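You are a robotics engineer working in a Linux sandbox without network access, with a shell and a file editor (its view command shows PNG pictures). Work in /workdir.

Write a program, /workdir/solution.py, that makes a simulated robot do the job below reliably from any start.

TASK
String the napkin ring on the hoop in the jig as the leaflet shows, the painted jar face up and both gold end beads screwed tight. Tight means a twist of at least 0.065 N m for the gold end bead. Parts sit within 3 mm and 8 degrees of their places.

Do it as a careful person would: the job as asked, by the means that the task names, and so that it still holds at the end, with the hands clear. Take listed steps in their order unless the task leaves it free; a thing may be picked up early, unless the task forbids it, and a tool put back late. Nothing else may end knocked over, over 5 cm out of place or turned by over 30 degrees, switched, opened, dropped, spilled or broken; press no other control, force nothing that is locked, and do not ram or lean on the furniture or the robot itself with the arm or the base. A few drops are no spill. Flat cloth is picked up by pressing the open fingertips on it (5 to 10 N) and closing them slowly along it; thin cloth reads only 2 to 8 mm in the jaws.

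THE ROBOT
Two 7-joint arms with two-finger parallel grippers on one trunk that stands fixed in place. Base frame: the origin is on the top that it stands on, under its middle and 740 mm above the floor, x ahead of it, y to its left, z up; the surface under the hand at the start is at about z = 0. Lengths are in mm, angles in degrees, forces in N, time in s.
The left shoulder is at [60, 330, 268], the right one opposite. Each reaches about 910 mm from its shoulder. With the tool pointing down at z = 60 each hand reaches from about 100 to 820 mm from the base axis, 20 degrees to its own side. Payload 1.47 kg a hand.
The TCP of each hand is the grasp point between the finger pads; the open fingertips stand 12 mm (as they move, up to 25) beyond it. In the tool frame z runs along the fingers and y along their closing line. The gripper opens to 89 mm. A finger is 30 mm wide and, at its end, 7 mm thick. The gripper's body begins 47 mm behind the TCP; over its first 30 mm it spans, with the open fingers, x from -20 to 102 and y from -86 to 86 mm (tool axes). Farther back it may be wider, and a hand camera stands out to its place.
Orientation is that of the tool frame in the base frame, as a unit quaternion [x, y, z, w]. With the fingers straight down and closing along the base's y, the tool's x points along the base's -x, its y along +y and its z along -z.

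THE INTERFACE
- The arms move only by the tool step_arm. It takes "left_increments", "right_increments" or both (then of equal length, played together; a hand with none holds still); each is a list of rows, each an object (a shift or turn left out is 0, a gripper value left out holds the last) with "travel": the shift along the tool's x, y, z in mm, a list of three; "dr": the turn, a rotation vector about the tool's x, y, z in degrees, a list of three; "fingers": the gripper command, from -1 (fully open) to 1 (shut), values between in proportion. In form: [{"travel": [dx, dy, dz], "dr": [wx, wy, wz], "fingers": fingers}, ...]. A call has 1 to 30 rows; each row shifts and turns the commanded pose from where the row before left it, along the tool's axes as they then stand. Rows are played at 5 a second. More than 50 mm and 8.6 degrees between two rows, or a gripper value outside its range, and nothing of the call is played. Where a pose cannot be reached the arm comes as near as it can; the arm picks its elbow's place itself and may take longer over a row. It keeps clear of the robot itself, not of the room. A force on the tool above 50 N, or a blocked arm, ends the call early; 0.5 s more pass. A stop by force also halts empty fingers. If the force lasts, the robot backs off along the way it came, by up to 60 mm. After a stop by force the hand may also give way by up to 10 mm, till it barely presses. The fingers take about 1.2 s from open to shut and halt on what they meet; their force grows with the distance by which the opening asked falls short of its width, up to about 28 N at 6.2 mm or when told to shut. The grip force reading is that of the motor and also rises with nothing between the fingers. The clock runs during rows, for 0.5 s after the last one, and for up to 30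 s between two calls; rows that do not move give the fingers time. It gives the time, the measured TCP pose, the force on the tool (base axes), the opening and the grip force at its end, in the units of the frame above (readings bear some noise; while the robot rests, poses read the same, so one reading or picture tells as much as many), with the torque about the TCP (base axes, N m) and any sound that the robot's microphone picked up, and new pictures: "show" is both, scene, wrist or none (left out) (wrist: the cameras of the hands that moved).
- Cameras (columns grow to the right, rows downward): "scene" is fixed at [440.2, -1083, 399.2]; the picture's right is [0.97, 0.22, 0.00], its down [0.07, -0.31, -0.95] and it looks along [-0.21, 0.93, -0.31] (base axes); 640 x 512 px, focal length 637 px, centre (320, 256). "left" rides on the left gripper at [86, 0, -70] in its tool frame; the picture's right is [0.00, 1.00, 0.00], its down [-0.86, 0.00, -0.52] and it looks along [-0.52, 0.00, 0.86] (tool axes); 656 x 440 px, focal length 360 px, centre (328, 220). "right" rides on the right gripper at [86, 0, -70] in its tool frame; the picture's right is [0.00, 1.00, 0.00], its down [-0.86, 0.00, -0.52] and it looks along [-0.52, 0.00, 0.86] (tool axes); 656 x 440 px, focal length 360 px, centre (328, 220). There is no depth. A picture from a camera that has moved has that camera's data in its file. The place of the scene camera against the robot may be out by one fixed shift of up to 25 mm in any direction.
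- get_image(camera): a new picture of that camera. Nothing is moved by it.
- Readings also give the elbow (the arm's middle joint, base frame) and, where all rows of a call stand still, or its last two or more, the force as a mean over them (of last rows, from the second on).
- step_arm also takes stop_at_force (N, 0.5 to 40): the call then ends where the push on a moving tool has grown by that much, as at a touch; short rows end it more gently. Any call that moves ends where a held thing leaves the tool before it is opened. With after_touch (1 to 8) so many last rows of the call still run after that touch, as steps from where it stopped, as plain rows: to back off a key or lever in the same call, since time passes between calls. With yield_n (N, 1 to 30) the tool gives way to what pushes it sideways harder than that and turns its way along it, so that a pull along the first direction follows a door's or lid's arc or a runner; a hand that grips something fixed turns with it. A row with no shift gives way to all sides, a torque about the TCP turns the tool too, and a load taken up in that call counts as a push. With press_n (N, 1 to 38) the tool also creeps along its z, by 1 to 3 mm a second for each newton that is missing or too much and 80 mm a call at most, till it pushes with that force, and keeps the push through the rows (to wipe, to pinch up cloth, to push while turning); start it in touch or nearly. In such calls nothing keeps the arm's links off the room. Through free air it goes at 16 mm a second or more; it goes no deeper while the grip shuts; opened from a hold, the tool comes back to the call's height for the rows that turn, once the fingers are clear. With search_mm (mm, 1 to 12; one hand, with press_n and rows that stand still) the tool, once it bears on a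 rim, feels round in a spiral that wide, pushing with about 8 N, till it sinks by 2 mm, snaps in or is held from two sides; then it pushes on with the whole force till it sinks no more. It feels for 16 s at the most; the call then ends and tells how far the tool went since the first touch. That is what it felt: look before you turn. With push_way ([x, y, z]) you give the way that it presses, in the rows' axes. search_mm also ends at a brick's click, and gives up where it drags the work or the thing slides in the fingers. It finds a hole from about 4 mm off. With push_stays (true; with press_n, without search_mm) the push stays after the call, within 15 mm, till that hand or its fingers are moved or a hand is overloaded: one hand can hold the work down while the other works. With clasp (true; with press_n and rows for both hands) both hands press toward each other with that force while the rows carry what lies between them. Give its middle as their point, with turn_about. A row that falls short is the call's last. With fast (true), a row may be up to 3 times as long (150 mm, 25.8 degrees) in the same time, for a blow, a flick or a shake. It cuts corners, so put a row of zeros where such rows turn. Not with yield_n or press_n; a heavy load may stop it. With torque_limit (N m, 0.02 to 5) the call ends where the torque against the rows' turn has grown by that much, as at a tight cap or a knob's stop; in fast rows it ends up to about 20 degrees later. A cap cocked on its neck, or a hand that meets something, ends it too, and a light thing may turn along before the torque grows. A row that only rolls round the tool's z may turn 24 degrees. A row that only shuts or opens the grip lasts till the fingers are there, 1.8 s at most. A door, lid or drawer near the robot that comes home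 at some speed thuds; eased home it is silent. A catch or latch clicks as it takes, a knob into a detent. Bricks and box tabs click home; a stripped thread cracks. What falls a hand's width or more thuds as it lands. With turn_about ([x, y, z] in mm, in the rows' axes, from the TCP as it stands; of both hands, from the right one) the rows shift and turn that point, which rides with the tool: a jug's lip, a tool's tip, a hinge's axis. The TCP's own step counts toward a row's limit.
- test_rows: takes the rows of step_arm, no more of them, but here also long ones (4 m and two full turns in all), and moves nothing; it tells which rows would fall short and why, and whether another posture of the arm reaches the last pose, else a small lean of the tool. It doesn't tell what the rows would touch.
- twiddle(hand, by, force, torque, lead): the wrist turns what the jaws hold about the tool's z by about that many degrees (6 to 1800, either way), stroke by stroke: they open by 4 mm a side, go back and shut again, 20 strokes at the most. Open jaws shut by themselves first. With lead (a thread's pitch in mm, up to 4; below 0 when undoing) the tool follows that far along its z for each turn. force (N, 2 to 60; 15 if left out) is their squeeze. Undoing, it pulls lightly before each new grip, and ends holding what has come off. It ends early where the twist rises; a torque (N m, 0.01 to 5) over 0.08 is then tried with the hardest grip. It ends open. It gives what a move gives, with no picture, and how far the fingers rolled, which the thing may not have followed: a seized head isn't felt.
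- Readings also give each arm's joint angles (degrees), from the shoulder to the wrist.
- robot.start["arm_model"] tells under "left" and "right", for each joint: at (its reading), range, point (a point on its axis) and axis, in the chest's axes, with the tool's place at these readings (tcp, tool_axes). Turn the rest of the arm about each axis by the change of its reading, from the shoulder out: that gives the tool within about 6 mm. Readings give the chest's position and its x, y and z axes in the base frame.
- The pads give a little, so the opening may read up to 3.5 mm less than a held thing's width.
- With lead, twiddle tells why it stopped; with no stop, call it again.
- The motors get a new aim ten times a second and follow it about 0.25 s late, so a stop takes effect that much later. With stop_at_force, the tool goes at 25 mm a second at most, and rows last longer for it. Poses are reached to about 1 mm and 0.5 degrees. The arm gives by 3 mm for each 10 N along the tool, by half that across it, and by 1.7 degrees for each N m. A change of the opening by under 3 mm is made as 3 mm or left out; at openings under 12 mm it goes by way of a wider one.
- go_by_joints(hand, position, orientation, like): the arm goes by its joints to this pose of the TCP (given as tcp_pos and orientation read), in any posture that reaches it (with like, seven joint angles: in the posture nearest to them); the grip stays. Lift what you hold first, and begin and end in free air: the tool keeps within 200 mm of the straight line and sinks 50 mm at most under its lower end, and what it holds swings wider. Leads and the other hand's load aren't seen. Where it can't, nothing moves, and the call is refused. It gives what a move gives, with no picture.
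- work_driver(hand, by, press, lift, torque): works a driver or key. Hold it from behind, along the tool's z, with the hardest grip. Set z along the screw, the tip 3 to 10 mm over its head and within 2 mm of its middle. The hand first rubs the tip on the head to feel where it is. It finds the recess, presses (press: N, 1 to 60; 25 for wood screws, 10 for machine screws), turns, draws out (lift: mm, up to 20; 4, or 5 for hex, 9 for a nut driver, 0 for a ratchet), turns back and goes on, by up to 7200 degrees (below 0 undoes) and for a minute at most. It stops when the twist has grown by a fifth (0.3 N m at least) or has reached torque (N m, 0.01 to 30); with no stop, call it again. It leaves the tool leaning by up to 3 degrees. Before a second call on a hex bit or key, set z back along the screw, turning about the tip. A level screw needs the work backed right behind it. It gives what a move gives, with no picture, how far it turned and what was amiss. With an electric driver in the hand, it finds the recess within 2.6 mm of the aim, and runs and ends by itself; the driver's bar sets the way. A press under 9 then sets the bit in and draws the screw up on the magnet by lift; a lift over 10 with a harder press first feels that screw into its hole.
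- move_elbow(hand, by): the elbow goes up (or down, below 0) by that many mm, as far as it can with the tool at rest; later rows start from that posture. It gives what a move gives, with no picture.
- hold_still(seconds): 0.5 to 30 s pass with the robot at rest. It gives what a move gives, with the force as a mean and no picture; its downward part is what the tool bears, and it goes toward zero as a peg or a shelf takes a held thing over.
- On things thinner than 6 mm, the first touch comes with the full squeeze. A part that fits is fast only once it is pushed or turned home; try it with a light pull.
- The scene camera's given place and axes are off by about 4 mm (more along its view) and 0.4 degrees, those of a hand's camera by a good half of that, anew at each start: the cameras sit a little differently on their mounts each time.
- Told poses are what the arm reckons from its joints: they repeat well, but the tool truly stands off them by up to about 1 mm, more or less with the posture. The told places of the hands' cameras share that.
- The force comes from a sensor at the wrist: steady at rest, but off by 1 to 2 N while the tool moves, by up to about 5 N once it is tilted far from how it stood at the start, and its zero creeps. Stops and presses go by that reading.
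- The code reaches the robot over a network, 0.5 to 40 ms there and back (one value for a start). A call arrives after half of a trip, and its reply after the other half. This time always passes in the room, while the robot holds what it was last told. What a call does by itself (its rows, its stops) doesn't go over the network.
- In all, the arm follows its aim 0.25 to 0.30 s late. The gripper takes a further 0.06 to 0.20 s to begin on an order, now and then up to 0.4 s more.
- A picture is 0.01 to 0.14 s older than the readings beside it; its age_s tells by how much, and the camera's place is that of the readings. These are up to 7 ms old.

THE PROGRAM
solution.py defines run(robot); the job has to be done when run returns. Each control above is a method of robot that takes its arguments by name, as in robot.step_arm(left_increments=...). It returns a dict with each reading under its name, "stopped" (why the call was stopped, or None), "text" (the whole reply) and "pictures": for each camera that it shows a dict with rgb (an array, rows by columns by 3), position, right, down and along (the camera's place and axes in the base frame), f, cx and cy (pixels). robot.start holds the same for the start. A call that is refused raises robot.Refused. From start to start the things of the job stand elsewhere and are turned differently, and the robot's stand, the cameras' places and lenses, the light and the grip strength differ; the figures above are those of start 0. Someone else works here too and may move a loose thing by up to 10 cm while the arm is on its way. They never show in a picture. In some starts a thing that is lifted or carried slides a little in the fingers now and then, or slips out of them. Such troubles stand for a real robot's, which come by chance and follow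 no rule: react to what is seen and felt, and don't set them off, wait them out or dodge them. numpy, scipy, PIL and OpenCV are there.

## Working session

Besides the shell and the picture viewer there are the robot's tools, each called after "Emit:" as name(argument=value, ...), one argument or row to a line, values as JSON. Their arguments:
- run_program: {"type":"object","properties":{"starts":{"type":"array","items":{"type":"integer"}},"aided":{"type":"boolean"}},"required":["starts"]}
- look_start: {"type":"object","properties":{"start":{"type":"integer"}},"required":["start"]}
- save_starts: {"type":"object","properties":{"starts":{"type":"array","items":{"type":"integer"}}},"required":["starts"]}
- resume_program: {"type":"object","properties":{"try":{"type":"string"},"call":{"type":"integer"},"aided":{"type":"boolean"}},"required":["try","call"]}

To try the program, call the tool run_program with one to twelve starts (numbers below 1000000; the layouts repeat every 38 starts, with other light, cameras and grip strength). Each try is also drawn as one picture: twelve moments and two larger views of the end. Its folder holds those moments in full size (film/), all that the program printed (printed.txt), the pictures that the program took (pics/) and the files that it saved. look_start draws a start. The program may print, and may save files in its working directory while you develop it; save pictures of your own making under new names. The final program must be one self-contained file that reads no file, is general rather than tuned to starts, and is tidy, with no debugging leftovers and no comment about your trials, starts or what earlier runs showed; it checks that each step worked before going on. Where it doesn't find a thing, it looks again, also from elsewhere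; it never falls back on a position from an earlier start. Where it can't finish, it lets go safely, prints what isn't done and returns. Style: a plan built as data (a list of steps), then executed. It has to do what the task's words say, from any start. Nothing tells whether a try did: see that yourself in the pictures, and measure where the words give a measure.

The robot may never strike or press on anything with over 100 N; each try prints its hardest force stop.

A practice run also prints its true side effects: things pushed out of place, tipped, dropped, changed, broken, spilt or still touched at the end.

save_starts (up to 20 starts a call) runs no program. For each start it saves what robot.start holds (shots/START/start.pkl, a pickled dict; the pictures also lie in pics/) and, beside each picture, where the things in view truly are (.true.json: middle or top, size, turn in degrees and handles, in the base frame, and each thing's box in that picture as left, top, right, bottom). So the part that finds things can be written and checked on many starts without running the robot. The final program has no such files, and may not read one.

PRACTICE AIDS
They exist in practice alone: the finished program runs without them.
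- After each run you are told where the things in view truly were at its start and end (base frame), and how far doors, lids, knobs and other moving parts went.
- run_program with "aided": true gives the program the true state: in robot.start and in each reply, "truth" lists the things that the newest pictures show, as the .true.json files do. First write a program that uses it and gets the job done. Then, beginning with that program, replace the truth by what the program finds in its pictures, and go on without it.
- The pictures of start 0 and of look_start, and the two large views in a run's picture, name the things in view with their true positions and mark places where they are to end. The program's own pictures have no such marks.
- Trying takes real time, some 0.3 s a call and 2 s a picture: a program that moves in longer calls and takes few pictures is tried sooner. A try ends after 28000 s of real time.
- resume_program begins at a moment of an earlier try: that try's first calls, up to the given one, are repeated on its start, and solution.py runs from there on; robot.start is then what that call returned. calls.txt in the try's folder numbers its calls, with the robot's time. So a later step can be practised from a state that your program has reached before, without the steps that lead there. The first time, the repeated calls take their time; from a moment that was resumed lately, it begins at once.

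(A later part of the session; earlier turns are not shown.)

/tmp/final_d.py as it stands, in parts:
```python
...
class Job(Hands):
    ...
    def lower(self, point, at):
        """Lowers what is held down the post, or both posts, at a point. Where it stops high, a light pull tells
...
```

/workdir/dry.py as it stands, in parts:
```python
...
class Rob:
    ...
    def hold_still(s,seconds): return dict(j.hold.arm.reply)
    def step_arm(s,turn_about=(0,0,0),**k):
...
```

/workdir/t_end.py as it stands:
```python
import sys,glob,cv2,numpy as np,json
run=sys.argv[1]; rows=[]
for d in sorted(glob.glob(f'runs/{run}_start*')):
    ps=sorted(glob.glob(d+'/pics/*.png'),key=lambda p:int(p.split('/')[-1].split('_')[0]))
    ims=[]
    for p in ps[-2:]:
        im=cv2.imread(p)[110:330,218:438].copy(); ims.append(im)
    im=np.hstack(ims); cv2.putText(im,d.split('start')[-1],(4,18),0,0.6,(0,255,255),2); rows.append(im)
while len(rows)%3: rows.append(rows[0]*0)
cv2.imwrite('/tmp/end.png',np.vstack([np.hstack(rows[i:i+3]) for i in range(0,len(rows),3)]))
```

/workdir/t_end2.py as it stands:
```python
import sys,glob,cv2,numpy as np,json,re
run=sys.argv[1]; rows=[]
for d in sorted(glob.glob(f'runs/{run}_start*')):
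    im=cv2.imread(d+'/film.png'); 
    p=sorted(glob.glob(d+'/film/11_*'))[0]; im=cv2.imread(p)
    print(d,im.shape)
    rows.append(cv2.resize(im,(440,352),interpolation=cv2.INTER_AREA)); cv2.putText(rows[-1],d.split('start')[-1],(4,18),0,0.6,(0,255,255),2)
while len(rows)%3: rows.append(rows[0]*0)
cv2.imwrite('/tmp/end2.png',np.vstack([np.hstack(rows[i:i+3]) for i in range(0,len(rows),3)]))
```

Emit:
run_program(
  starts=[1911,1900,1905,1907,1908,1910,1913,1914,1921,1922,1924,1928],
  aided=false,
)

```text
start 1911: the program ran to its end; ended at 1382 s after 788 calls; force stops 0; side effects: none; picture: runs/047_start1911/film.png
truly, at the start (base frame, mm): white bead middle [108.0, -164.0, 16.0], turned 59.0 degrees; blue bead middle [87.0, 4.0, 8.0], turned -74.0 degrees; white bead middle [194.0, -166.0, 22.0], turned -34.0 degrees; jar medallion middle [405.0, -373.0, 22.0], turned -63.0 degrees; gold end bead middle [249.0, -447.0, 6.0], turned 87.0 degrees; gold end bead middle [284.0, -406.0, 6.0], turned -47.0 degrees; napkin ring leaflet middle [439.0, -65.0, 133.0], turned -28.0 degrees; brass hoop middle [237.0, -279.0, 46.0], turned -45.0 degrees; pink bead middle [152.0, -138.0, 22.0], turned -34.0 degrees; pink bead middle [164.0, -209.0, 22.0], turned -34.0 degrees; medallion board middle [380.0, -385.0, 10.0], turned -63.0 degrees; bead board middle [138.0, -160.0, 12.0], turned -34.0 degrees
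truly, at the end (base frame, mm): white bead middle [262.0, -304.0, 63.0], turned 17.0 degrees; blue bead middle [213.0, -255.0, 46.0], turned -137.0 degrees; blue bead middle [263.0, -304.0, 46.0], turned 137.0 degrees; white bead middle [212.0, -256.0, 63.0], turned 15.0 degrees; jar medallion middle [238.0, -280.0, 73.0], turned -45.0 degrees; gold end bead middle [212.0, -255.0, 81.0], turned 146.0 degrees; gold end bead middle [262.0, -304.0, 81.0], turned 10.0 degrees
set the gold end beads out clear of the hoop: there is no clear way for the arm
set the gold end beads out clear of the hoop: there is no clear way for the arm
thread a blue bead on the second post: there is no clear way for the arm
The napkin ring is strung and both end beads are tight.

start 1900: the program ran to its end; ended at 1122 s after 675 calls; force stops 0; side effects: none; picture: runs/047_start1900/film.png
truly, at the start (base frame, mm): white bead middle [50.0, -98.0, 8.0], turned 110.0 degrees; blue bead middle [209.0, -228.0, 8.0], turned -172.0 degrees; blue bead middle [186.0, 23.0, 8.0], turned 86.0 degrees; white bead middle [434.0, -195.0, 8.0], turned 56.0 degrees; jar medallion middle [436.0, -409.0, 22.0], turned -65.0 degrees; gold end bead middle [383.0, -301.0, 6.0], turned -138.0 degrees; gold end bead middle [496.0, -490.0, 7.0], turned -141.0 degrees; napkin ring leaflet middle [578.0, -86.0, 133.0], turned -53.0 degrees; brass hoop middle [308.0, -209.0, 46.0], turned -45.0 degrees; pink bead middle [192.0, -49.0, 22.0], turned -45.0 degrees; pink bead middle [190.0, -121.0, 22.0], turned -45.0 degrees; medallion board middle [412.0, -420.0, 10.0], turned -65.0 degrees; bead board middle [173.0, -67.0, 12.0], turned -45.0 degrees
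truly, at the end (base frame, mm): white bead middle [283.0, -184.0, 63.0], turned -110.0 degrees; blue bead middle [284.0, -185.0, 46.0], turned 57.0 degrees; blue bead middle [333.0, -234.0, 46.0], turned 21.0 degrees; white bead middle [333.0, -234.0, 63.0], turned -164.0 degrees; jar medallion middle [307.0, -209.0, 73.0], turned -45.0 degrees; gold end bead middle [283.0, -184.0, 81.0], turned 7.0 degrees; gold end bead middle [332.0, -234.0, 81.0], turned 142.0 degrees
set the gold end beads out clear of the hoop: no gold part is to be seen
thread a white bead on the first post: there is no clear way for the arm
thread a white bead on the first post: there is no clear way for the arm
The napkin ring is strung and both end beads are tight.

start 1905: the program ran to its end; ended at 857 s after 497 calls; force stops 0; side effects: none; picture: runs/047_start1905/film.png
truly, at the start (base frame, mm): white bead middle [139.0, 73.0, 22.0], turned -97.0 degrees; blue bead middle [133.0, 24.0, 22.0], turned -97.0 degrees; blue bead middle [318.0, 183.0, 8.0], turned 23.0 degrees; white bead middle [402.0, -169.0, 8.0], turned 23.0 degrees; jar medallion middle [367.0, -308.0, 22.0], turned -78.0 degrees; gold end bead middle [241.0, -205.0, 6.0], turned 81.0 degrees; napkin ring leaflet middle [554.0, -28.0, 133.0], turned -88.0 degrees; medallion board middle [341.0, -314.0, 10.0], turned -78.0 degrees; brass hoop middle [270.0, -115.0, 46.0], turned -90.0 degrees
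truly, at the end (base frame, mm): white bead middle [270.0, -151.0, 63.0], turned 83.0 degrees; blue bead middle [271.0, -150.0, 46.0], turned -97.0 degrees; blue bead middle [270.0, -80.0, 46.0], turned -17.0 degrees; white bead middle [270.0, -80.0, 63.0], turned -76.0 degrees; jar medallion middle [269.0, -116.0, 73.0], turned -90.0 degrees; gold end bead middle [270.0, -150.0, 81.0], turned -141.0 degrees; gold end bead middle [270.0, -80.0, 81.0], turned 148.0 degrees
The napkin ring is strung and both end beads are tight.

start 1907: the program ran to its end; ended at 986 s after 582 calls; force stops 0; side effects: none; picture: runs/047_start1907/film.png
truly, at the start (base frame, mm): jar medallion middle [288.0, -274.0, 22.0], turned -86.0 degrees; napkin ring leaflet middle [515.0, -69.0, 133.0], turned -91.0 degrees; medallion board middle [261.0, -276.0, 10.0], turned -86.0 degrees; brass hoop middle [220.0, -65.0, 46.0], turned -90.0 degrees; bead board middle [160.0, 144.0, 12.0], turned -93.0 degrees
truly, at the end (base frame, mm): white bead middle [220.0, -30.0, 63.0], turned 23.0 degrees; blue bead middle [221.0, -100.0, 46.0], turned -103.0 degrees; white bead middle [219.0, -100.0, 63.0], turned -94.0 degrees; jar medallion middle [219.0, -65.0, 73.0], turned -90.0 degrees; gold end bead middle [220.0, -100.0, 81.0], turned 147.0 degrees; gold end bead middle [220.0, -30.0, 81.0], turned -130.0 degrees
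The napkin ring is strung and both end beads are tight.

start 1908: the program ran to its end; ended at 1175 s after 712 calls; force stops 0; side effects: none; picture: runs/047_start1908/film.png
truly, at the start (base frame, mm): white bead middle [687.0, 148.0, 16.0], turned 159.0 degrees; blue bead middle [536.0, 104.0, 8.0], turned -111.0 degrees; blue bead middle [727.0, 122.0, 16.0], turned -91.0 degrees; white bead middle [345.0, -3.0, 8.0], turned -1.0 degrees; jar medallion middle [218.0, 51.0, 22.0], turned -173.0 degrees; gold end bead middle [462.0, 42.0, 6.0], turned -55.0 degrees; gold end bead middle [213.0, 204.0, 6.0], turned 73.0 degrees; napkin ring leaflet middle [505.0, -180.0, 133.0], turned 164.0 degrees; brass hoop middle [435.0, 80.0, 46.0], turned 180.0 degrees; medallion board middle [214.0, 78.0, 10.0], turned -173.0 degrees; pink bead middle [607.0, 116.0, 22.0], turned -159.0 degrees; pink bead middle [673.0, 86.0, 22.0], turned -159.0 degrees; bead board middle [663.0, 110.0, 12.0], turned -159.0 degrees
truly, at the end (base frame, mm): white bead middle [400.0, 81.0, 63.0], turned -135.0 degrees; blue bead middle [470.0, 80.0, 46.0], turned 28.0 degrees; white bead middle [469.0, 81.0, 63.0], turned 49.0 degrees; jar medallion middle [434.0, 80.0, 73.0], turned -180.0 degrees; gold end bead middle [400.0, 80.0, 81.0], turned 153.0 degrees; gold end bead middle [470.0, 80.0, 81.0], turned -163.0 degrees
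thread a blue bead on the second post: no blue part is to be seen
The napkin ring is strung and both end beads are tight.

start 1910: the program ran to its end; ended at 1282 s after 773 calls; force stops 0; side effects: none; picture: runs/047_start1910/film.png
truly, at the start (base frame, mm): white bead middle [273.0, 187.0, 16.0], turned -112.0 degrees; blue bead middle [231.0, 173.0, 22.0], turned -122.0 degrees; blue bead middle [313.0, 227.0, 8.0], turned -4.0 degrees; white bead middle [355.0, -55.0, 8.0], turned 50.0 degrees; jar medallion middle [236.0, -222.0, 22.0], turned -89.0 degrees; gold end bead middle [141.0, -138.0, 6.0], turned -82.0 degrees; gold end bead middle [196.0, -357.0, 6.0], turned -46.0 degrees; napkin ring leaflet middle [497.0, 16.0, 133.0], turned -86.0 degrees; pink bead middle [275.0, 145.0, 22.0], turned -122.0 degrees; medallion board middle [209.0, -222.0, 10.0], turned -89.0 degrees; pink bead middle [205.0, 130.0, 22.0], turned -122.0 degrees; bead board middle [253.0, 159.0, 12.0], turned -122.0 degrees; brass hoop middle [220.0, -65.0, 46.0], turned -90.0 degrees
truly, at the end (base frame, mm): white bead middle [220.0, -30.0, 63.0], turned 69.0 degrees; blue bead middle [221.0, -99.0, 46.0], turned -147.0 degrees; blue bead middle [220.0, -31.0, 46.0], turned 67.0 degrees; white bead middle [219.0, -100.0, 62.0], turned -81.0 degrees; jar medallion middle [219.0, -65.0, 73.0], turned -90.0 degrees; gold end bead middle [220.0, -100.0, 81.0], turned 31.0 degrees; gold end bead middle [220.0, -30.0, 81.0], turned -95.0 degrees
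set the gold end beads out clear of the hoop: no gold part is to be seen
screw the second gold end bead tight: the gold bead doesn't get tight
The napkin ring is strung and both end beads are tight.

start 1913: the program ran to its end; ended at 1053 s after 656 calls; force stops 0; side effects: none; picture: runs/047_start1913/film.png
truly, at the start (base frame, mm): white bead middle [150.0, 130.0, 8.0], turned 55.0 degrees; blue bead middle [178.0, 32.0, 16.0], turned -146.0 degrees; blue bead middle [362.0, 193.0, 8.0], turned -112.0 degrees; white bead middle [320.0, -107.0, 8.0], turned -109.0 degrees; jar medallion middle [339.0, -273.0, 22.0], turned -92.0 degrees; gold end bead middle [188.0, -230.0, 6.0], turned 149.0 degrees; gold end bead middle [405.0, -309.0, 6.0], turned 110.0 degrees; napkin ring leaflet middle [550.0, -115.0, 133.0], turned -83.0 degrees; medallion board middle [312.0, -271.0, 10.0], turned -92.0 degrees; brass hoop middle [270.0, -115.0, 46.0], turned -90.0 degrees; pink bead middle [202.0, -29.0, 22.0], turned -79.0 degrees; pink bead middle [161.0, -88.0, 22.0], turned -79.0 degrees; bead board middle [177.0, -34.0, 12.0], turned -79.0 degrees
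truly, at the end (base frame, mm): white bead middle [270.0, -81.0, 63.0], turned 16.0 degrees; blue bead middle [271.0, -150.0, 46.0], turned 78.0 degrees; blue bead middle [270.0, -81.0, 46.0], turned -152.0 degrees; white bead middle [270.0, -150.0, 63.0], turned 91.0 degrees; jar medallion middle [269.0, -115.0, 73.0], turned -90.0 degrees; gold end bead middle [270.0, -80.0, 81.0], turned 148.0 degrees; gold end bead middle [270.0, -150.0, 81.0], turned -179.0 degrees
thread a white bead on the second post: the white part is no longer where it was
The napkin ring is strung and both end beads are tight.

start 1914: the program ran to its end; ended at 984 s after 586 calls; force stops 0; side effects: none; picture: runs/047_start1914/film.png
truly, at the start (base frame, mm): white bead middle [292.0, -181.0, 22.0], turned -24.0 degrees; blue bead middle [329.0, -215.0, 16.0], turned 68.0 degrees; blue bead middle [196.0, 14.0, 8.0], turned 165.0 degrees; white bead middle [375.0, -27.0, 8.0], turned 38.0 degrees; jar medallion middle [595.0, -59.0, 22.0], turned 7.0 degrees; gold end bead middle [491.0, -22.0, 6.0], turned 66.0 degrees; gold end bead middle [655.0, -175.0, 7.0], turned 129.0 degrees; napkin ring leaflet middle [582.0, 162.0, 133.0], turned -7.0 degrees; brass hoop middle [465.0, -80.0, 46.0], turned 0.0 degrees; medallion board middle [599.0, -85.0, 10.0], turned 7.0 degrees; pink bead middle [384.0, -222.0, 22.0], turned -24.0 degrees; pink bead middle [359.0, -154.0, 22.0], turned -24.0 degrees; bead board middle [349.0, -178.0, 12.0], turned -24.0 degrees
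truly, at the end (base frame, mm): white bead middle [501.0, -80.0, 63.0], turned 82.0 degrees; blue bead middle [500.0, -79.0, 46.0], turned 128.0 degrees; blue bead middle [431.0, -79.0, 46.0], turned -97.0 degrees; white bead middle [430.0, -80.0, 63.0], turned 138.0 degrees; jar medallion middle [466.0, -80.0, 73.0], turned 0.0 degrees; gold end bead middle [430.0, -80.0, 81.0], turned -92.0 degrees; gold end bead middle [500.0, -80.0, 81.0], turned -50.0 degrees
The napkin ring is strung and both end beads are tight.

start 1921: the program ran to its end; ended at 930 s after 558 calls; force stops 0; side effects: none; picture: runs/047_start1921/film.png
truly, at the start (base frame, mm): white bead middle [312.0, -94.0, 8.0], turned 104.0 degrees; blue bead middle [218.0, -272.0, 8.0], turned -130.0 degrees; blue bead middle [199.0, -139.0, 16.0], turned -19.0 degrees; white bead middle [433.0, -21.0, 8.0], turned 139.0 degrees; jar medallion middle [593.0, -82.0, 22.0], turned 14.0 degrees; gold end bead middle [471.0, -182.0, 6.0], turned 13.0 degrees; gold end bead middle [681.0, -135.0, 6.0], turned -106.0 degrees; napkin ring leaflet middle [351.0, 156.0, 133.0], turned 1.0 degrees; medallion board middle [599.0, -108.0, 10.0], turned 14.0 degrees; brass hoop middle [415.0, -80.0, 46.0], turned 0.0 degrees; pink bead middle [250.0, -187.0, 22.0], turned -25.0 degrees; pink bead middle [274.0, -255.0, 22.0], turned -25.0 degrees
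truly, at the end (base frame, mm): white bead middle [450.0, -81.0, 62.0], turned -37.0 degrees; blue bead middle [451.0, -79.0, 46.0], turned 59.0 degrees; blue bead middle [381.0, -81.0, 46.0], turned 70.0 degrees; jar medallion middle [415.0, -81.0, 73.0], turned 0.0 degrees; gold end bead middle [450.0, -80.0, 81.0], turned 160.0 degrees; gold end bead middle [380.0, -80.0, 81.0], turned -95.0 degrees
The napkin ring is strung and both end beads are tight.

start 1922: the program ran to its end; ended at 828 s after 495 calls; force stops 0; side effects: none; picture: runs/047_start1922/film.png
truly, at the start (base frame, mm): white bead middle [185.0, 172.0, 22.0], turned -89.0 degrees; blue bead middle [204.0, -24.0, 8.0], turned 37.0 degrees; blue bead middle [391.0, 159.0, 8.0], turned -19.0 degrees; white bead middle [384.0, -78.0, 8.0], turned -161.0 degrees; jar medallion middle [235.0, -272.0, 22.0], turned -104.0 degrees; gold end bead middle [148.0, -167.0, 6.0], turned 26.0 degrees; gold end bead middle [300.0, -382.0, 6.0], turned 60.0 degrees; napkin ring leaflet middle [572.0, -132.0, 133.0], turned -99.0 degrees; brass hoop middle [270.0, -115.0, 46.0], turned -90.0 degrees; pink bead middle [238.0, 123.0, 22.0], turned -89.0 degrees; medallion board middle [209.0, -265.0, 10.0], turned -104.0 degrees; pink bead middle [186.0, 72.0, 22.0], turned -89.0 degrees
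truly, at the end (base frame, mm): white bead middle [270.0, -80.0, 63.0], turned -131.0 degrees; blue bead middle [271.0, -150.0, 46.0], turned 37.0 degrees; blue bead middle [271.0, -80.0, 46.0], turned -62.0 degrees; white bead middle [269.0, -149.0, 63.0], turned -158.0 degrees; jar medallion middle [270.0, -115.0, 73.0], turned -90.0 degrees; gold end bead middle [270.0, -80.0, 81.0], turned 155.0 degrees; gold end bead middle [270.0, -150.0, 81.0], turned -31.0 degrees
The napkin ring is strung and both end beads are tight.

start 1924: the program ran to its end; ended at 1065 s after 632 calls; force stops 0; side effects: none; picture: runs/047_start1924/film.png
truly, at the start (base frame, mm): white bead middle [140.0, -32.0, 16.0], turned -87.0 degrees; blue bead middle [74.0, -87.0, 8.0], turned 142.0 degrees; blue bead middle [153.0, 105.0, 8.0], turned -120.0 degrees; jar medallion middle [307.0, -322.0, 22.0], turned -29.0 degrees; gold end bead middle [237.0, -302.0, 6.0], turned -176.0 degrees; gold end bead middle [439.0, -397.0, 6.0], turned 57.0 degrees; napkin ring leaflet middle [438.0, -6.0, 133.0], turned -49.0 degrees; brass hoop middle [272.0, -173.0, 46.0], turned -45.0 degrees; medallion board middle [294.0, -346.0, 10.0], turned -29.0 degrees; pink bead middle [178.0, -19.0, 22.0], turned -44.0 degrees; pink bead middle [179.0, -91.0, 22.0], turned -44.0 degrees; bead board middle [161.0, -38.0, 12.0], turned -44.0 degrees
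truly, at the end (base frame, mm): white bead middle [298.0, -197.0, 63.0], turned 113.0 degrees; blue bead middle [248.0, -149.0, 46.0], turned -87.0 degrees; blue bead middle [298.0, -198.0, 46.0], turned 179.0 degrees; white bead middle [247.0, -149.0, 63.0], turned 7.0 degrees; jar medallion middle [272.0, -174.0, 73.0], turned -45.0 degrees; gold end bead middle [247.0, -149.0, 81.0], turned -49.0 degrees; gold end bead middle [297.0, -198.0, 81.0], turned 76.0 degrees
The napkin ring is strung and both end beads are tight.

start 1928: the program ran to its end; ended at 955 s after 573 calls; force stops 0; side effects: none; picture: runs/047_start1928/film.png
truly, at the start (base frame, mm): white bead middle [320.0, -165.0, 8.0], turned -157.0 degrees; blue bead middle [258.0, -121.0, 8.0], turned -50.0 degrees; blue bead middle [173.0, -44.0, 8.0], turned 116.0 degrees; white bead middle [422.0, -14.0, 8.0], turned -63.0 degrees; jar medallion middle [616.0, -8.0, 22.0], turned -27.0 degrees; gold end bead middle [542.0, -161.0, 6.0], turned 23.0 degrees; gold end bead middle [710.0, -178.0, 6.0], turned -154.0 degrees; napkin ring leaflet middle [539.0, 168.0, 133.0], turned 1.0 degrees; pink bead middle [281.0, -30.0, 22.0], turned 2.0 degrees; pink bead middle [332.0, -80.0, 22.0], turned 2.0 degrees; brass hoop middle [465.0, -80.0, 46.0], turned 0.0 degrees; bead board middle [281.0, -56.0, 12.0], turned 2.0 degrees; medallion board middle [604.0, -32.0, 10.0], turned -27.0 degrees
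truly, at the end (base frame, mm): white bead middle [430.0, -80.0, 63.0], turned -58.0 degrees; blue bead middle [430.0, -79.0, 46.0], turned -160.0 degrees; blue bead middle [500.0, -80.0, 46.0], turned -128.0 degrees; white bead middle [500.0, -79.0, 63.0], turned -2.0 degrees; jar medallion middle [465.0, -80.0, 73.0], turned 0.0 degrees; gold end bead middle [500.0, -80.0, 81.0], turned 124.0 degrees; gold end bead middle [430.0, -80.0, 81.0], turned -153.0 degrees
set a gold end bead on the first post: the gold bead has slid too far in the fingers
The napkin ring is strung and both end beads are tight.
```

```bash
cd /workdir && python t_end.py 047 && python t_end2.py 047 >/dev/null; tail -150 runs/047_start1910/calls.txt | awk '{printf "%s:%s:%s  ", $1,$2,substr($4,1,4)} END{print ""}'; echo; tail -70 runs/047_start1914/calls.txt | awk '{printf "%s:%s:%s  ", $1,$2,substr($4,1,4)} END{print ""}'; ls runs/047_start1910/pics/*.png | tail -16; grep -n "^STROKE\|TIGHT" solution.py; sed -n '/    def swing/,/^    def [a-z_]*(/p' solution.py
```

```text
624:988.8:step  625:989.6:step  626:990.9:step  627:992.0:step  628:993.4:step  629:994.8:step  630:999.0:go_b  631:1000.3:go_b  632:1002.3:go_b  633:1003.5:go_b  634:1005.0:go_b  635:1006.1:go_b  636:1008.5:go_b  637:1010.5:step  638:1013.7:go_b  639:1015.0:go_b  640:1017.0:go_b  641:1018.2:go_b  642:1019.6:go_b  643:1020.9:go_b  644:1022.9:go_b  645:1022.9:get_  646:1025.6:step  647:1028.5:step  648:1029.9:step  649:1032.1:step  650:1034.5:go_b  651:1036.9:go_b  652:1037.7:step  653:1037.7:get_  654:1038.9:step  655:1038.9:get_  656:1040.6:step  657:1040.6:get_  658:1042.2:step  659:1043.3:hold  660:1047.1:step  661:1051.6:step  662:1053.0:step  663:1054.3:step  664:1057.2:go_b  665:1059.1:go_b  666:1059.8:step  667:1059.9:get_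  668:1061.2:step  669:1061.2:get_  670:1062.8:step  671:1066.3:step  672:1068.2:step  673:1069.6:step  674:1070.9:step  675:1072.8:step  676:1072.8:get_  677:1074.0:step  678:1074.0:get_  679:1075.6:step  680:1079.2:step  681:1080.5:step  682:1087.1:step  683:1088.2:step  684:1090.0:step  685:1091.3:step  686:1097.9:step  687:1099.3:step  688:1101.0:step  689:1102.8:step  690:1109.3:step  691:1110.7:step  692:1112.5:step  693:1113.8:step  694:1120.4:step  695:1121.5:step  696:1123.3:step  697:1124.6:step  698:1131.2:step  699:1132.5:step  700:1134.3:step  701:1135.9:step  702:1142.4:step  703:1144.0:step  704:1145.7:step  705:1147.3:step  706:1153.9:step  707:1155.2:step  708:1157.1:step  709:1158.4:step  710:1167.4:step  711:1168.8:step  712:1170.5:step  713:1171.9:step  714:1174.5:step  715:1175.9:step  716:1176.8:step  717:1178.4:step  718:1183.4:step  719:1184.7:step  720:1186.1:step  721:1187.7:step  722:1192.8:step  723:1194.2:step  724:1195.5:step  725:1197.1:step  726:1202.0:step  727:1203.3:step  728:1204.7:step  729:1206.0:step  730:1211.2:step  731:1212.6:step  732:1214.0:step  733:1215.3:step  734:1224.3:step  735:1225.6:step  736:1227.4:step  737:1228.7:step  738:1236.5:step  739:1237.8:step  740:1239.8:step  741:1241.1:step  742:1242.0:step  743:1243.3:step  744:1244.1:step  745:1245.5:step  746:1247.0:step  747:1247.0:get_  748:1248.2:step  749:1248.2:get_  750:1249.9:step  751:1253.5:step  752:1254.8:step  753:1255.8:step  754:1257.1:step  755:1257.9:step  756:1259.2:step  757:1260.2:step  758:1261.3:step  759:1262.7:step  760:1264.7:step  761:1266.4:go_b  762:1267.5:go_b  763:1267.5:get_  764:1268.3:go_b  765:1268.3:get_  766:1271.8:go_b  767:1273.2:go_b  768:1274.8:go_b  769:1276.0:go_b  770:1277.2:go_b  771:1278.4:go_b  772:1280.2:go_b  773:1282.2:go_b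  

517:840.6:step  518:841.9:step  519:844.7:go_b  520:846.6:go_b  521:847.3:step  522:847.4:get_  523:848.5:step  524:848.6:get_  525:850.1:step  526:853.7:step  527:855.0:step  528:856.4:step  529:857.7:step  530:859.5:step  531:859.5:get_  532:860.7:step  533:860.7:get_  534:862.3:step  535:865.8:step  536:867.2:step  537:873.7:step  538:875.1:step  539:876.8:step  540:878.4:step  541:884.9:step  542:886.2:step  543:888.0:step  544:889.5:step  545:896.1:step  546:897.4:step  547:899.2:step  548:900.5:step  549:907.1:step  550:908.4:step  551:910.2:step  552:911.5:step  553:918.1:step  554:919.4:step  555:921.1:step  556:922.7:step  557:929.2:step  558:930.6:step  559:932.3:step  560:933.9:step  561:940.4:step  562:941.8:step  563:943.6:step  564:945.2:step  565:952.5:step  566:953.9:step  567:955.6:step  568:957.1:step  569:960.4:step  570:961.7:step  571:962.7:step  572:964.2:step  573:965.7:step  574:967.0:step  575:968.4:step  576:970.2:step  577:971.7:go_b  578:973.1:go_b  579:973.1:get_  580:974.0:go_b  581:974.0:get_  582:976.2:go_b  583:978.2:go_b  584:980.3:go_b  585:981.5:go_b  586:983.6:go_b  
runs/047_start1910/pics/630_right.png
runs/047_start1910/pics/632_right.png
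runs/047_start1910/pics/639_right.png
runs/047_start1910/pics/641_right.png
runs/047_start1910/pics/702_left.png
runs/047_start1910/pics/710_left.png
runs/047_start1910/pics/712_left.png
runs/047_start1910/pics/714_left.png
runs/047_start1910/pics/725_left.png
runs/047_start1910/pics/727_left.png
runs/047_start1910/pics/734_left.png
runs/047_start1910/pics/736_left.png
runs/047_start1910/pics/808_left.png
runs/047_start1910/pics/810_left.png
runs/047_start1910/pics/824_left.png
runs/047_start1910/pics/826_left.png
1320:STROKE = 120.0  # the turn of one stroke of screwing
1559:TIGHT = 0.1  # N m
1646:            arm.swing(R @ turn("z", STROKE), pace=6, about=at * [1, 1, 0], torque_limit=TIGHT)
1719:                stopped = arm.swing(R @ turn("z", STROKE), pace=4, torque_limit=TIGHT)
    def swing(self, goal, pace=6.0, about=(0, 0, 0), **options):
        """Turns the hand to other axes, about a point of the tool frame; tells whether that was stopped."""
        p, R = self.aim
        twist = Rotation.from_matrix(R.T @ goal).as_rotvec(degrees=True)
        count = int(np.ceil(norm(twist) / pace - 1e-6)) or 1
        stopped = self.step([{"dr": (twist / count).tolist()}] * count, turn_about=list(about), **options)
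        if stopped:
            done = Rotation.from_matrix(R.T @ self.pose()[1]).as_rotvec() @ unit(twist)
            goal = R @ Rotation.from_rotvec(done * unit(twist)).as_matrix()
        self.aim = (p + (R - goal) @ about, goal)
        return stopped

    def fingers(self, opening):
```

View /tmp/end.png

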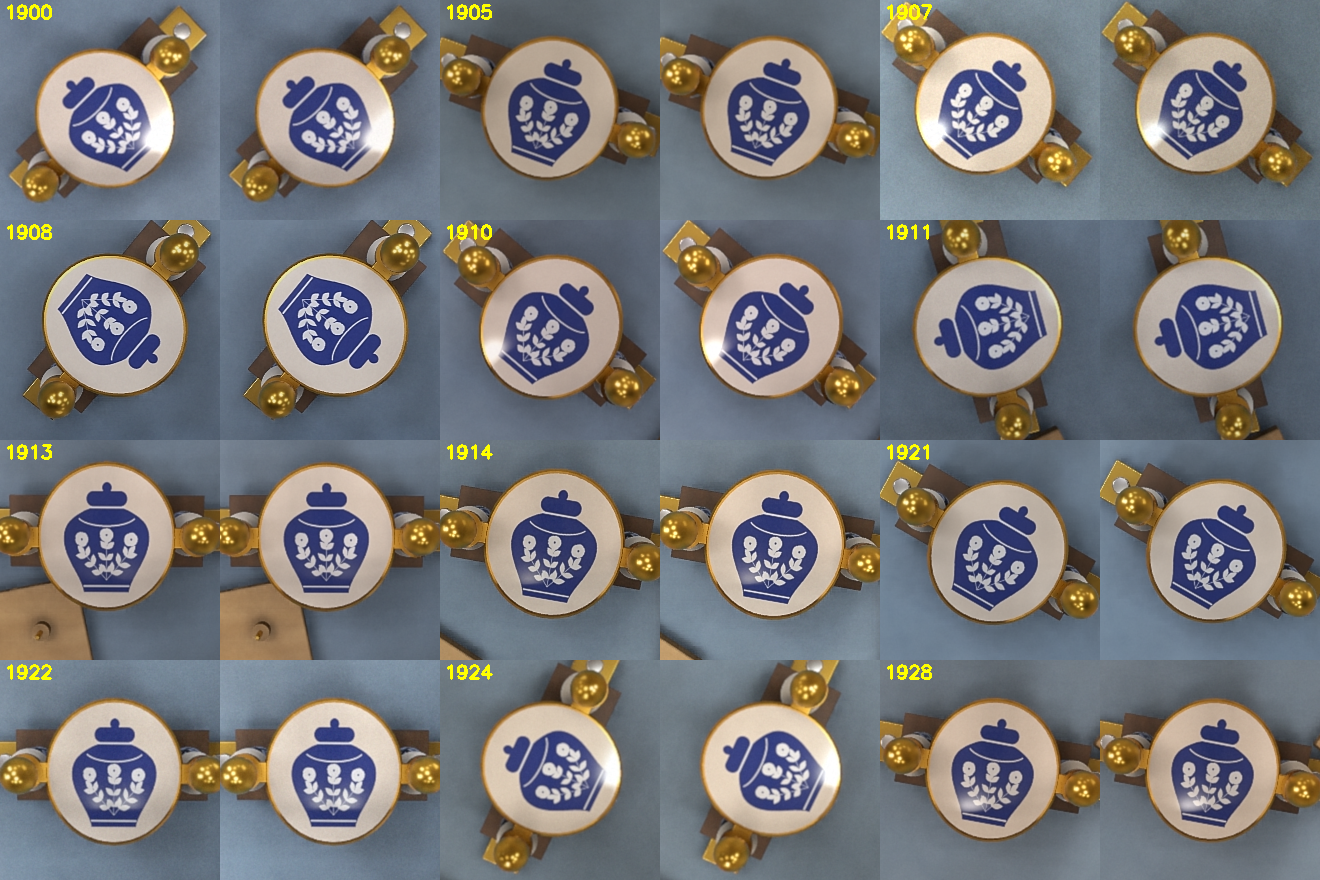

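View /tmp/end2.png

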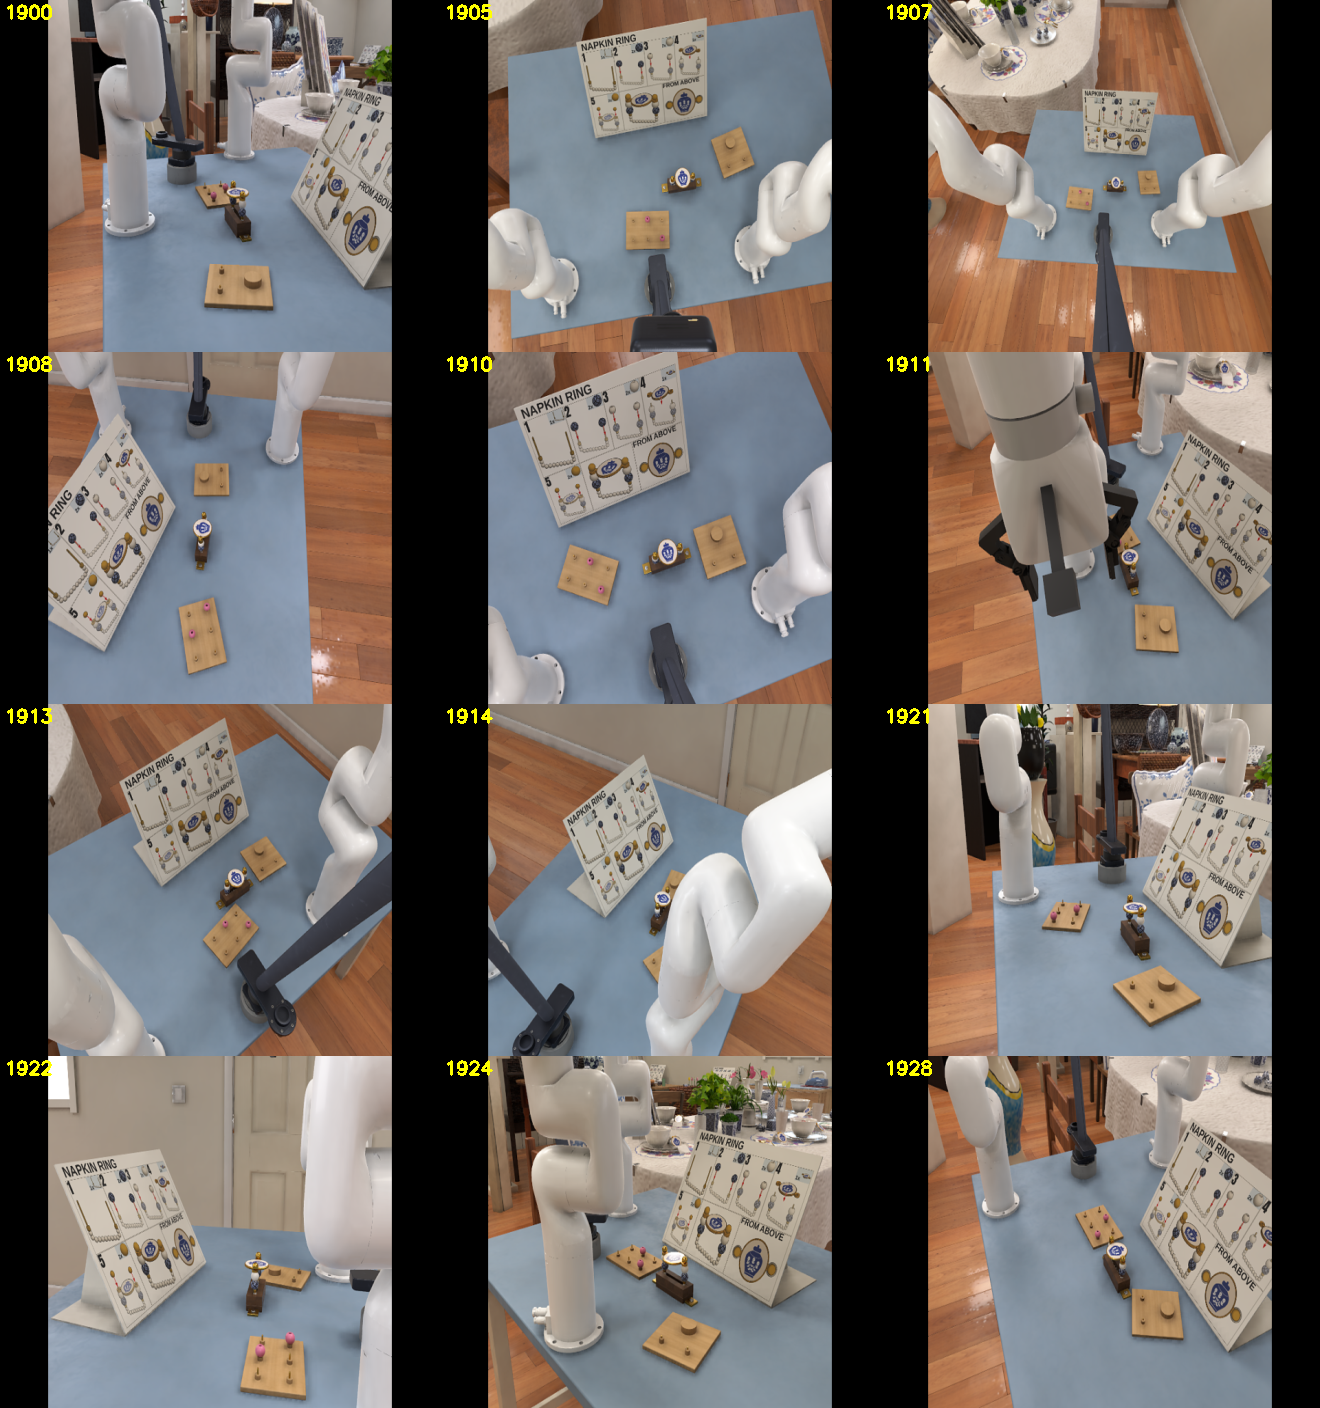

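```bash
cd /workdir && cmp solution.py /tmp/final_d.py && sed -n '/    def step(/,/^    def [a-z_]*(/p;/    def fingers(/,/^    def [a-z_]*(/p' solution.py; grep -n "^AJAR" solution.py
python - <<'EOF'
import glob,re
# tightening strokes: groups of four step_arm calls; list the stroke durations per bead
for d in sorted(glob.glob('runs/04[2367]_start*')):
    L=[l.split() for l in open(d+'/calls.txt')]; L=[(int(l[0]),float(l[1]),l[3]) for l in L if l and l[0].isdigit()]
    runs=[];cur=[]
    for i,(n,t,k) in enumerate(L):
        if k=='step_arm': cur.append(t-L[i-1][1])
        else:
            if len(cur)>20: runs.append(cur)
            cur=[]
    out=[]
    for c in runs:
        s=[i for i,x in enumerate(c) if 6.3<x<6.8]
        if s: out.append(' '.join('%.1f'%x for x in c[s[0]::4] if not 6.3<x<6.8))
    print(d[5:],' | '.join(out))
EOF
cat > solution.py <<'EOF'
import numpy as np
def run(robot):
    def step(rows,**k):
        r=robot.step_arm(left_increments=rows,**k); return r
    r=robot.start
    print('start',r['left_gripper_width'],r['left_finger_force'],r['left_moment'],r['right_gripper_width'],r['left_tcp_pos'])
    for stroke in range(4):
        m0=robot.hold_still(seconds=0.5)['left_moment'][2]; log=[]
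        for k in range(15):
            r=step([{'dr':[0,0,4]}]*2); log.append(round(r['left_moment'][2]-m0,3))
        print(stroke,'grip',r['left_finger_force'],r['left_gripper_width'],log,[l for l in r['text'].split('\n') if 'sound' in l.lower()])
        step([{'fingers':0.4}]); step([{'dr':[0,0,-20]}]*6); step([{'fingers':1}])
    step([{'fingers':0.4}]); step([{'travel':[0,0,-20]}]*3)
EOF
```

```text
    def step(self, rows, **options):
        """Plays rows; tells whether they were stopped."""
        self.parked, before = False, self.joints()
        for first in range(0, len(rows), 30):
            self.reply = self.robot.step_arm(**{f"{self.side}_increments": rows[first:first + 30]}, **options)
            self.check_blocked(before)
            if self.reply["stopped"]:
                return True
        return False

    def shift(self, *stops, pace=20.0, **options):
    def fingers(self, opening):
        """Sets the opening; zero squeezes what is between the pads."""
        if opening == 0 or abs(opening - self.opening()) > 2:
            self.step([{"fingers": float(np.clip(1 - 2 * opening / OPEN, -1, 1))}, {}])

    def weight(self):
1317:AJAR = {"blue": 30.0, "white": 30.0, "gold": 25.0, "medallion": 74.0}  # the opening for passing round it
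042_start761 9.6 1.1 | 8.6 2.5 1.0
042_start763 7.4 3.9 1.0 | 9.1 2.3
042_start764 7.8 1.3 | 7.4 1.8 1.6
042_start766 8.6 1.0 1.0 | 8.1 2.2 1.2
042_start769 9.8 2.1 1.0 | 7.7 1.3 2.6
042_start771 7.0 7.8 1.4 1.2 | 7.9 1.4
042_start772 8.9 1.7 1.7 | 8.9 3.2 0.9
042_start775 8.5 2.1 0.9 | 8.1 1.0 1.0
042_start776 7.0 7.1 2.8 | 8.6 1.7 4.1 1.0
042_start777 9.0 1.2 1.5 | 9.0 2.5
042_start778 8.5 1.5 | 8.2 2.5 1.0
042_start779 8.2 1.3 1.9 | 6.9 8.2 1.0
043_start780 7.4 3.3 1.6 | 9.0 1.5
043_start783 9.6 1.0 | 8.9 1.0 0.9
043_start785 6.9 1.6 2.3 | 7.8 1.1 1.1
043_start786 8.7 2.1 | 9.6 0.9
043_start787 8.6 1.2 | 8.3 1.3
043_start789 1.9 7.3 0.9 0.9 | 7.8 7.5 1.0
043_start790 9.0 1.1 1.0 | 8.1 3.0 1.2
043_start791 9.3 3.5 1.0 | 7.3 3.8 1.5
043_start792 8.3 1.6 | 8.6 1.5 1.7
043_start793 8.9 1.4 2.2 | 7.8 1.8 2.2
043_start794 9.3 1.0 | 9.0 1.5 1.6
043_start795 9.7 1.8 | 8.1 3.1 0.9
046_start1140 7.8 1.3 | 8.2 3.2 1.2
046_start1142 8.8 2.4 | 8.6 2.3 1.1
046_start1144 10.2 2.7 1.3 | 8.2 1.5 1.0
046_start1151 7.4 2.6 1.1 | 7.4 4.2 2.9 1.1
046_start1156 10.6 1.0 1.0 | 8.5 1.1
046_start1163 7.6 3.0 1.0 | 8.6 1.4 1.2
046_start1165 4.4 2.5 1.1 | 8.5 1.1 1.3
046_start1169 7.8 1.8 1.0 | 8.1 1.3
046_start1170 11.7 1.3 | 8.9 1.4
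046_start1176 8.7 1.2 | 8.5 1.7 2.3
046_start1177 8.6 1.9 1.2 | 8.4 2.8 1.0
047_start1900 8.8 1.4 | 8.5 1.7 2.1
047_start1905 8.0 1.1 | 8.2 2.0 1.1
047_start1907 7.4 2.1 1.0 | 8.1 1.7 1.2
047_start1908 8.6 1.3 2.2 | 7.5 2.3
047_start1910 7.9 1.1 1.1 | 9.0 2.6 5.0 5.1 4.9 5.2 9.0 7.8 0.9 1.5
047_start1911 7.4 2.6 1.2 | 7.7 2.2 2.6 0.9
047_start1913 8.1 3.4 1.3 | 9.0 1.6
047_start1914 9.1 0.9 | 7.3 3.3 1.5
047_start1921 8.0 0.9 | 8.3 1.1
047_start1922 8.9 2.6 | 8.5 2.1 1.0
047_start1924 8.4 2.3 | 7.7 3.2 1.4
047_start1928 8.0 1.9 | 8.6 1.4 3.3
```

Emit:
resume_program(
  try="047_start1910",
  call=709,
  aided=false,
)

```text
start 1910: the program ran to its end; ended at 1239 s after 78 calls; force stops 0; side effects: none; picture: runs/048_start1910/film.png
truly, at the start (base frame, mm): white bead middle [273.0, 187.0, 16.0], turned -112.0 degrees; blue bead middle [231.0, 173.0, 22.0], turned -122.0 degrees; blue bead middle [313.0, 227.0, 8.0], turned -4.0 degrees; white bead middle [355.0, -55.0, 8.0], turned 50.0 degrees; jar medallion middle [236.0, -222.0, 22.0], turned -89.0 degrees; gold end bead middle [141.0, -138.0, 6.0], turned -82.0 degrees; gold end bead middle [196.0, -357.0, 6.0], turned -46.0 degrees; napkin ring leaflet middle [497.0, 16.0, 133.0], turned -86.0 degrees; pink bead middle [275.0, 145.0, 22.0], turned -122.0 degrees; medallion board middle [209.0, -222.0, 10.0], turned -89.0 degrees; pink bead middle [205.0, 130.0, 22.0], turned -122.0 degrees; bead board middle [253.0, 159.0, 12.0], turned -122.0 degrees; brass hoop middle [220.0, -65.0, 46.0], turned -90.0 degrees
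truly, at the end (base frame, mm): white bead middle [220.0, -30.0, 63.0], turned 68.0 degrees; blue bead middle [220.0, -100.0, 46.0], turned -146.0 degrees; blue bead middle [220.0, -31.0, 46.0], turned 67.0 degrees; white bead middle [220.0, -100.0, 63.0], turned -82.0 degrees; jar medallion middle [219.0, -65.0, 73.0], turned -90.0 degrees; gold end bead middle [220.0, -100.0, 81.0], turned -11.0 degrees; gold end bead middle [220.0, -30.0, 81.0], turned -143.0 degrees; brass hoop middle [220.0, -65.0, 46.0], turned -90.0 degrees; medallion board middle [209.0, -222.0, 10.0], turned -89.0 degrees; pink bead middle [205.0, 130.0, 22.0], turned -122.0 degrees; pink bead middle [275.0, 145.0, 22.0], turned -122.0 degrees; napkin ring leaflet middle [497.0, 16.0, 133.0], turned -86.0 degrees; bead board middle [253.0, 159.0, 12.0], turned -122.0 degrees
start 12.8 22.2 [-0.01, 0.02, 0.0] 25.5 [220.3, -100.3, 101.9]
0 grip 22.0 13.3 [0.03, 0.01, 0.02, 0.02, 0.04, 0.02, 0.02, 0.02, 0.03, 0.04, 0.05, 0.07, 0.06, 0.08, 0.11] []
1 grip 21.8 13.3 [0.06, 0.02, -0.01, 0.08, 0.09, 0.11, 0.15, 0.12, 0.14, 0.11, 0.1, 0.07, 0.03, 0.01, 0.17] []
2 grip 21.1 13.3 [0.02, -0.01, 0.05, 0.13, 0.09, 0.06, 0.04, 0.0, 0.09, 0.1, 0.08, 0.04, 0.01, -0.02, 0.11] []
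3 grip 22.2 13.3 [0.04, 0.0, -0.02, 0.12, 0.08, 0.04, 0.02, -0.02, 0.02, 0.1, 0.07, 0.04, 0.02, -0.02, 0.06] []
```

```bash
cd /workdir && cp solution.py /tmp/probe_twist.py && cp /tmp/final_d.py solution.py
```

```text
(no output)
```

```bash
cd /workdir && cmp solution.py /tmp/final_d.py && cmp solution.py runs/047_start1910/solution.py && echo "solution.py is the file tried in run 047"; python -m py_compile solution.py && grep -nE "open\(|pickle|truth|imwrite|np\.save|np\.load|debug|TODO|start [0-9]" solution.py; grep -n "print(" solution.py; grep -n "^import\|^from" solution.py
python - <<'EOF'
import glob,cv2,numpy as np,json
rows=[]
for s in (1907,1908,1921):
    ps=sorted(glob.glob(f'runs/047_start{s}/pics/*_*t.png'),key=lambda p:int(p.split('/')[-1].split('_')[0]))
    ims=[cv2.imread(p)[20:320,128:528].copy() for p in (ps[-11],ps[-10],ps[-4],ps[-3])]
    im=np.hstack(ims); cv2.putText(im,str(s),(4,18),0,0.6,(0,255,255),2); rows.append(im)
cv2.imwrite('/tmp/side.png',np.vstack(rows))
EOF
```

```text
solution.py is the file tried in run 047
1788:            print(f"{step.text}: {trouble}")
1797:        print("Not done: " + "; ".join(step.text for step in left) + ".")
1799:        print("The napkin ring is strung and both end beads are tight.")
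6:import copy
7:import functools
8:import itertools
9:from contextlib import contextmanager, suppress
10:from dataclasses import dataclass
12:import cv2
13:import numpy as np
14:from scipy import ndimage
15:from scipy.spatial.transform import Rotation
```

View /tmp/side.png

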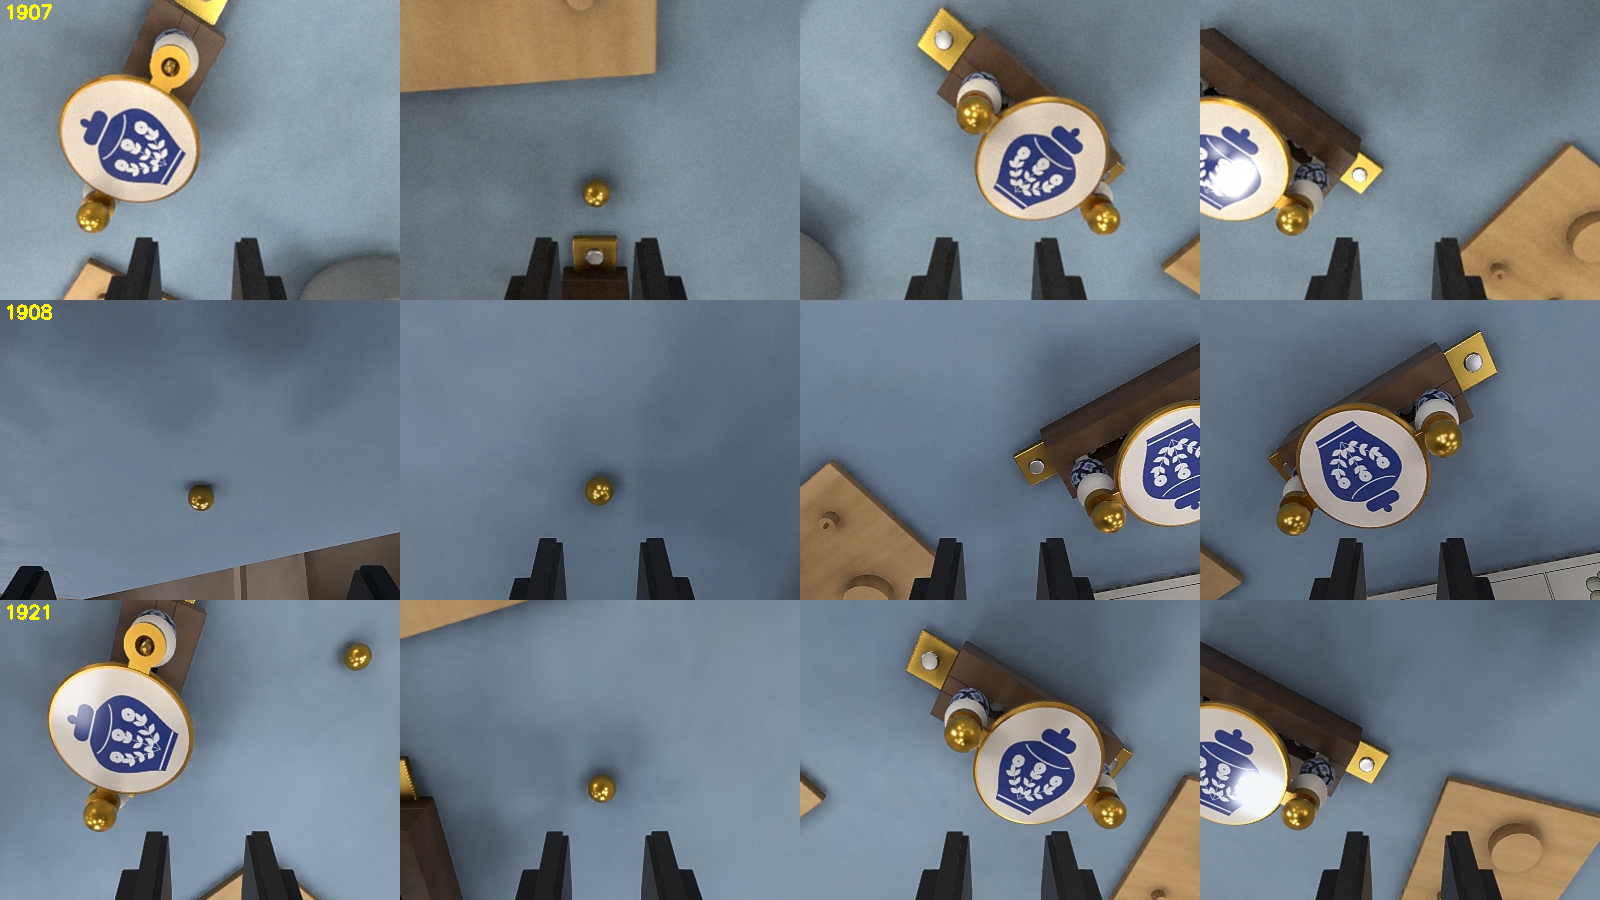

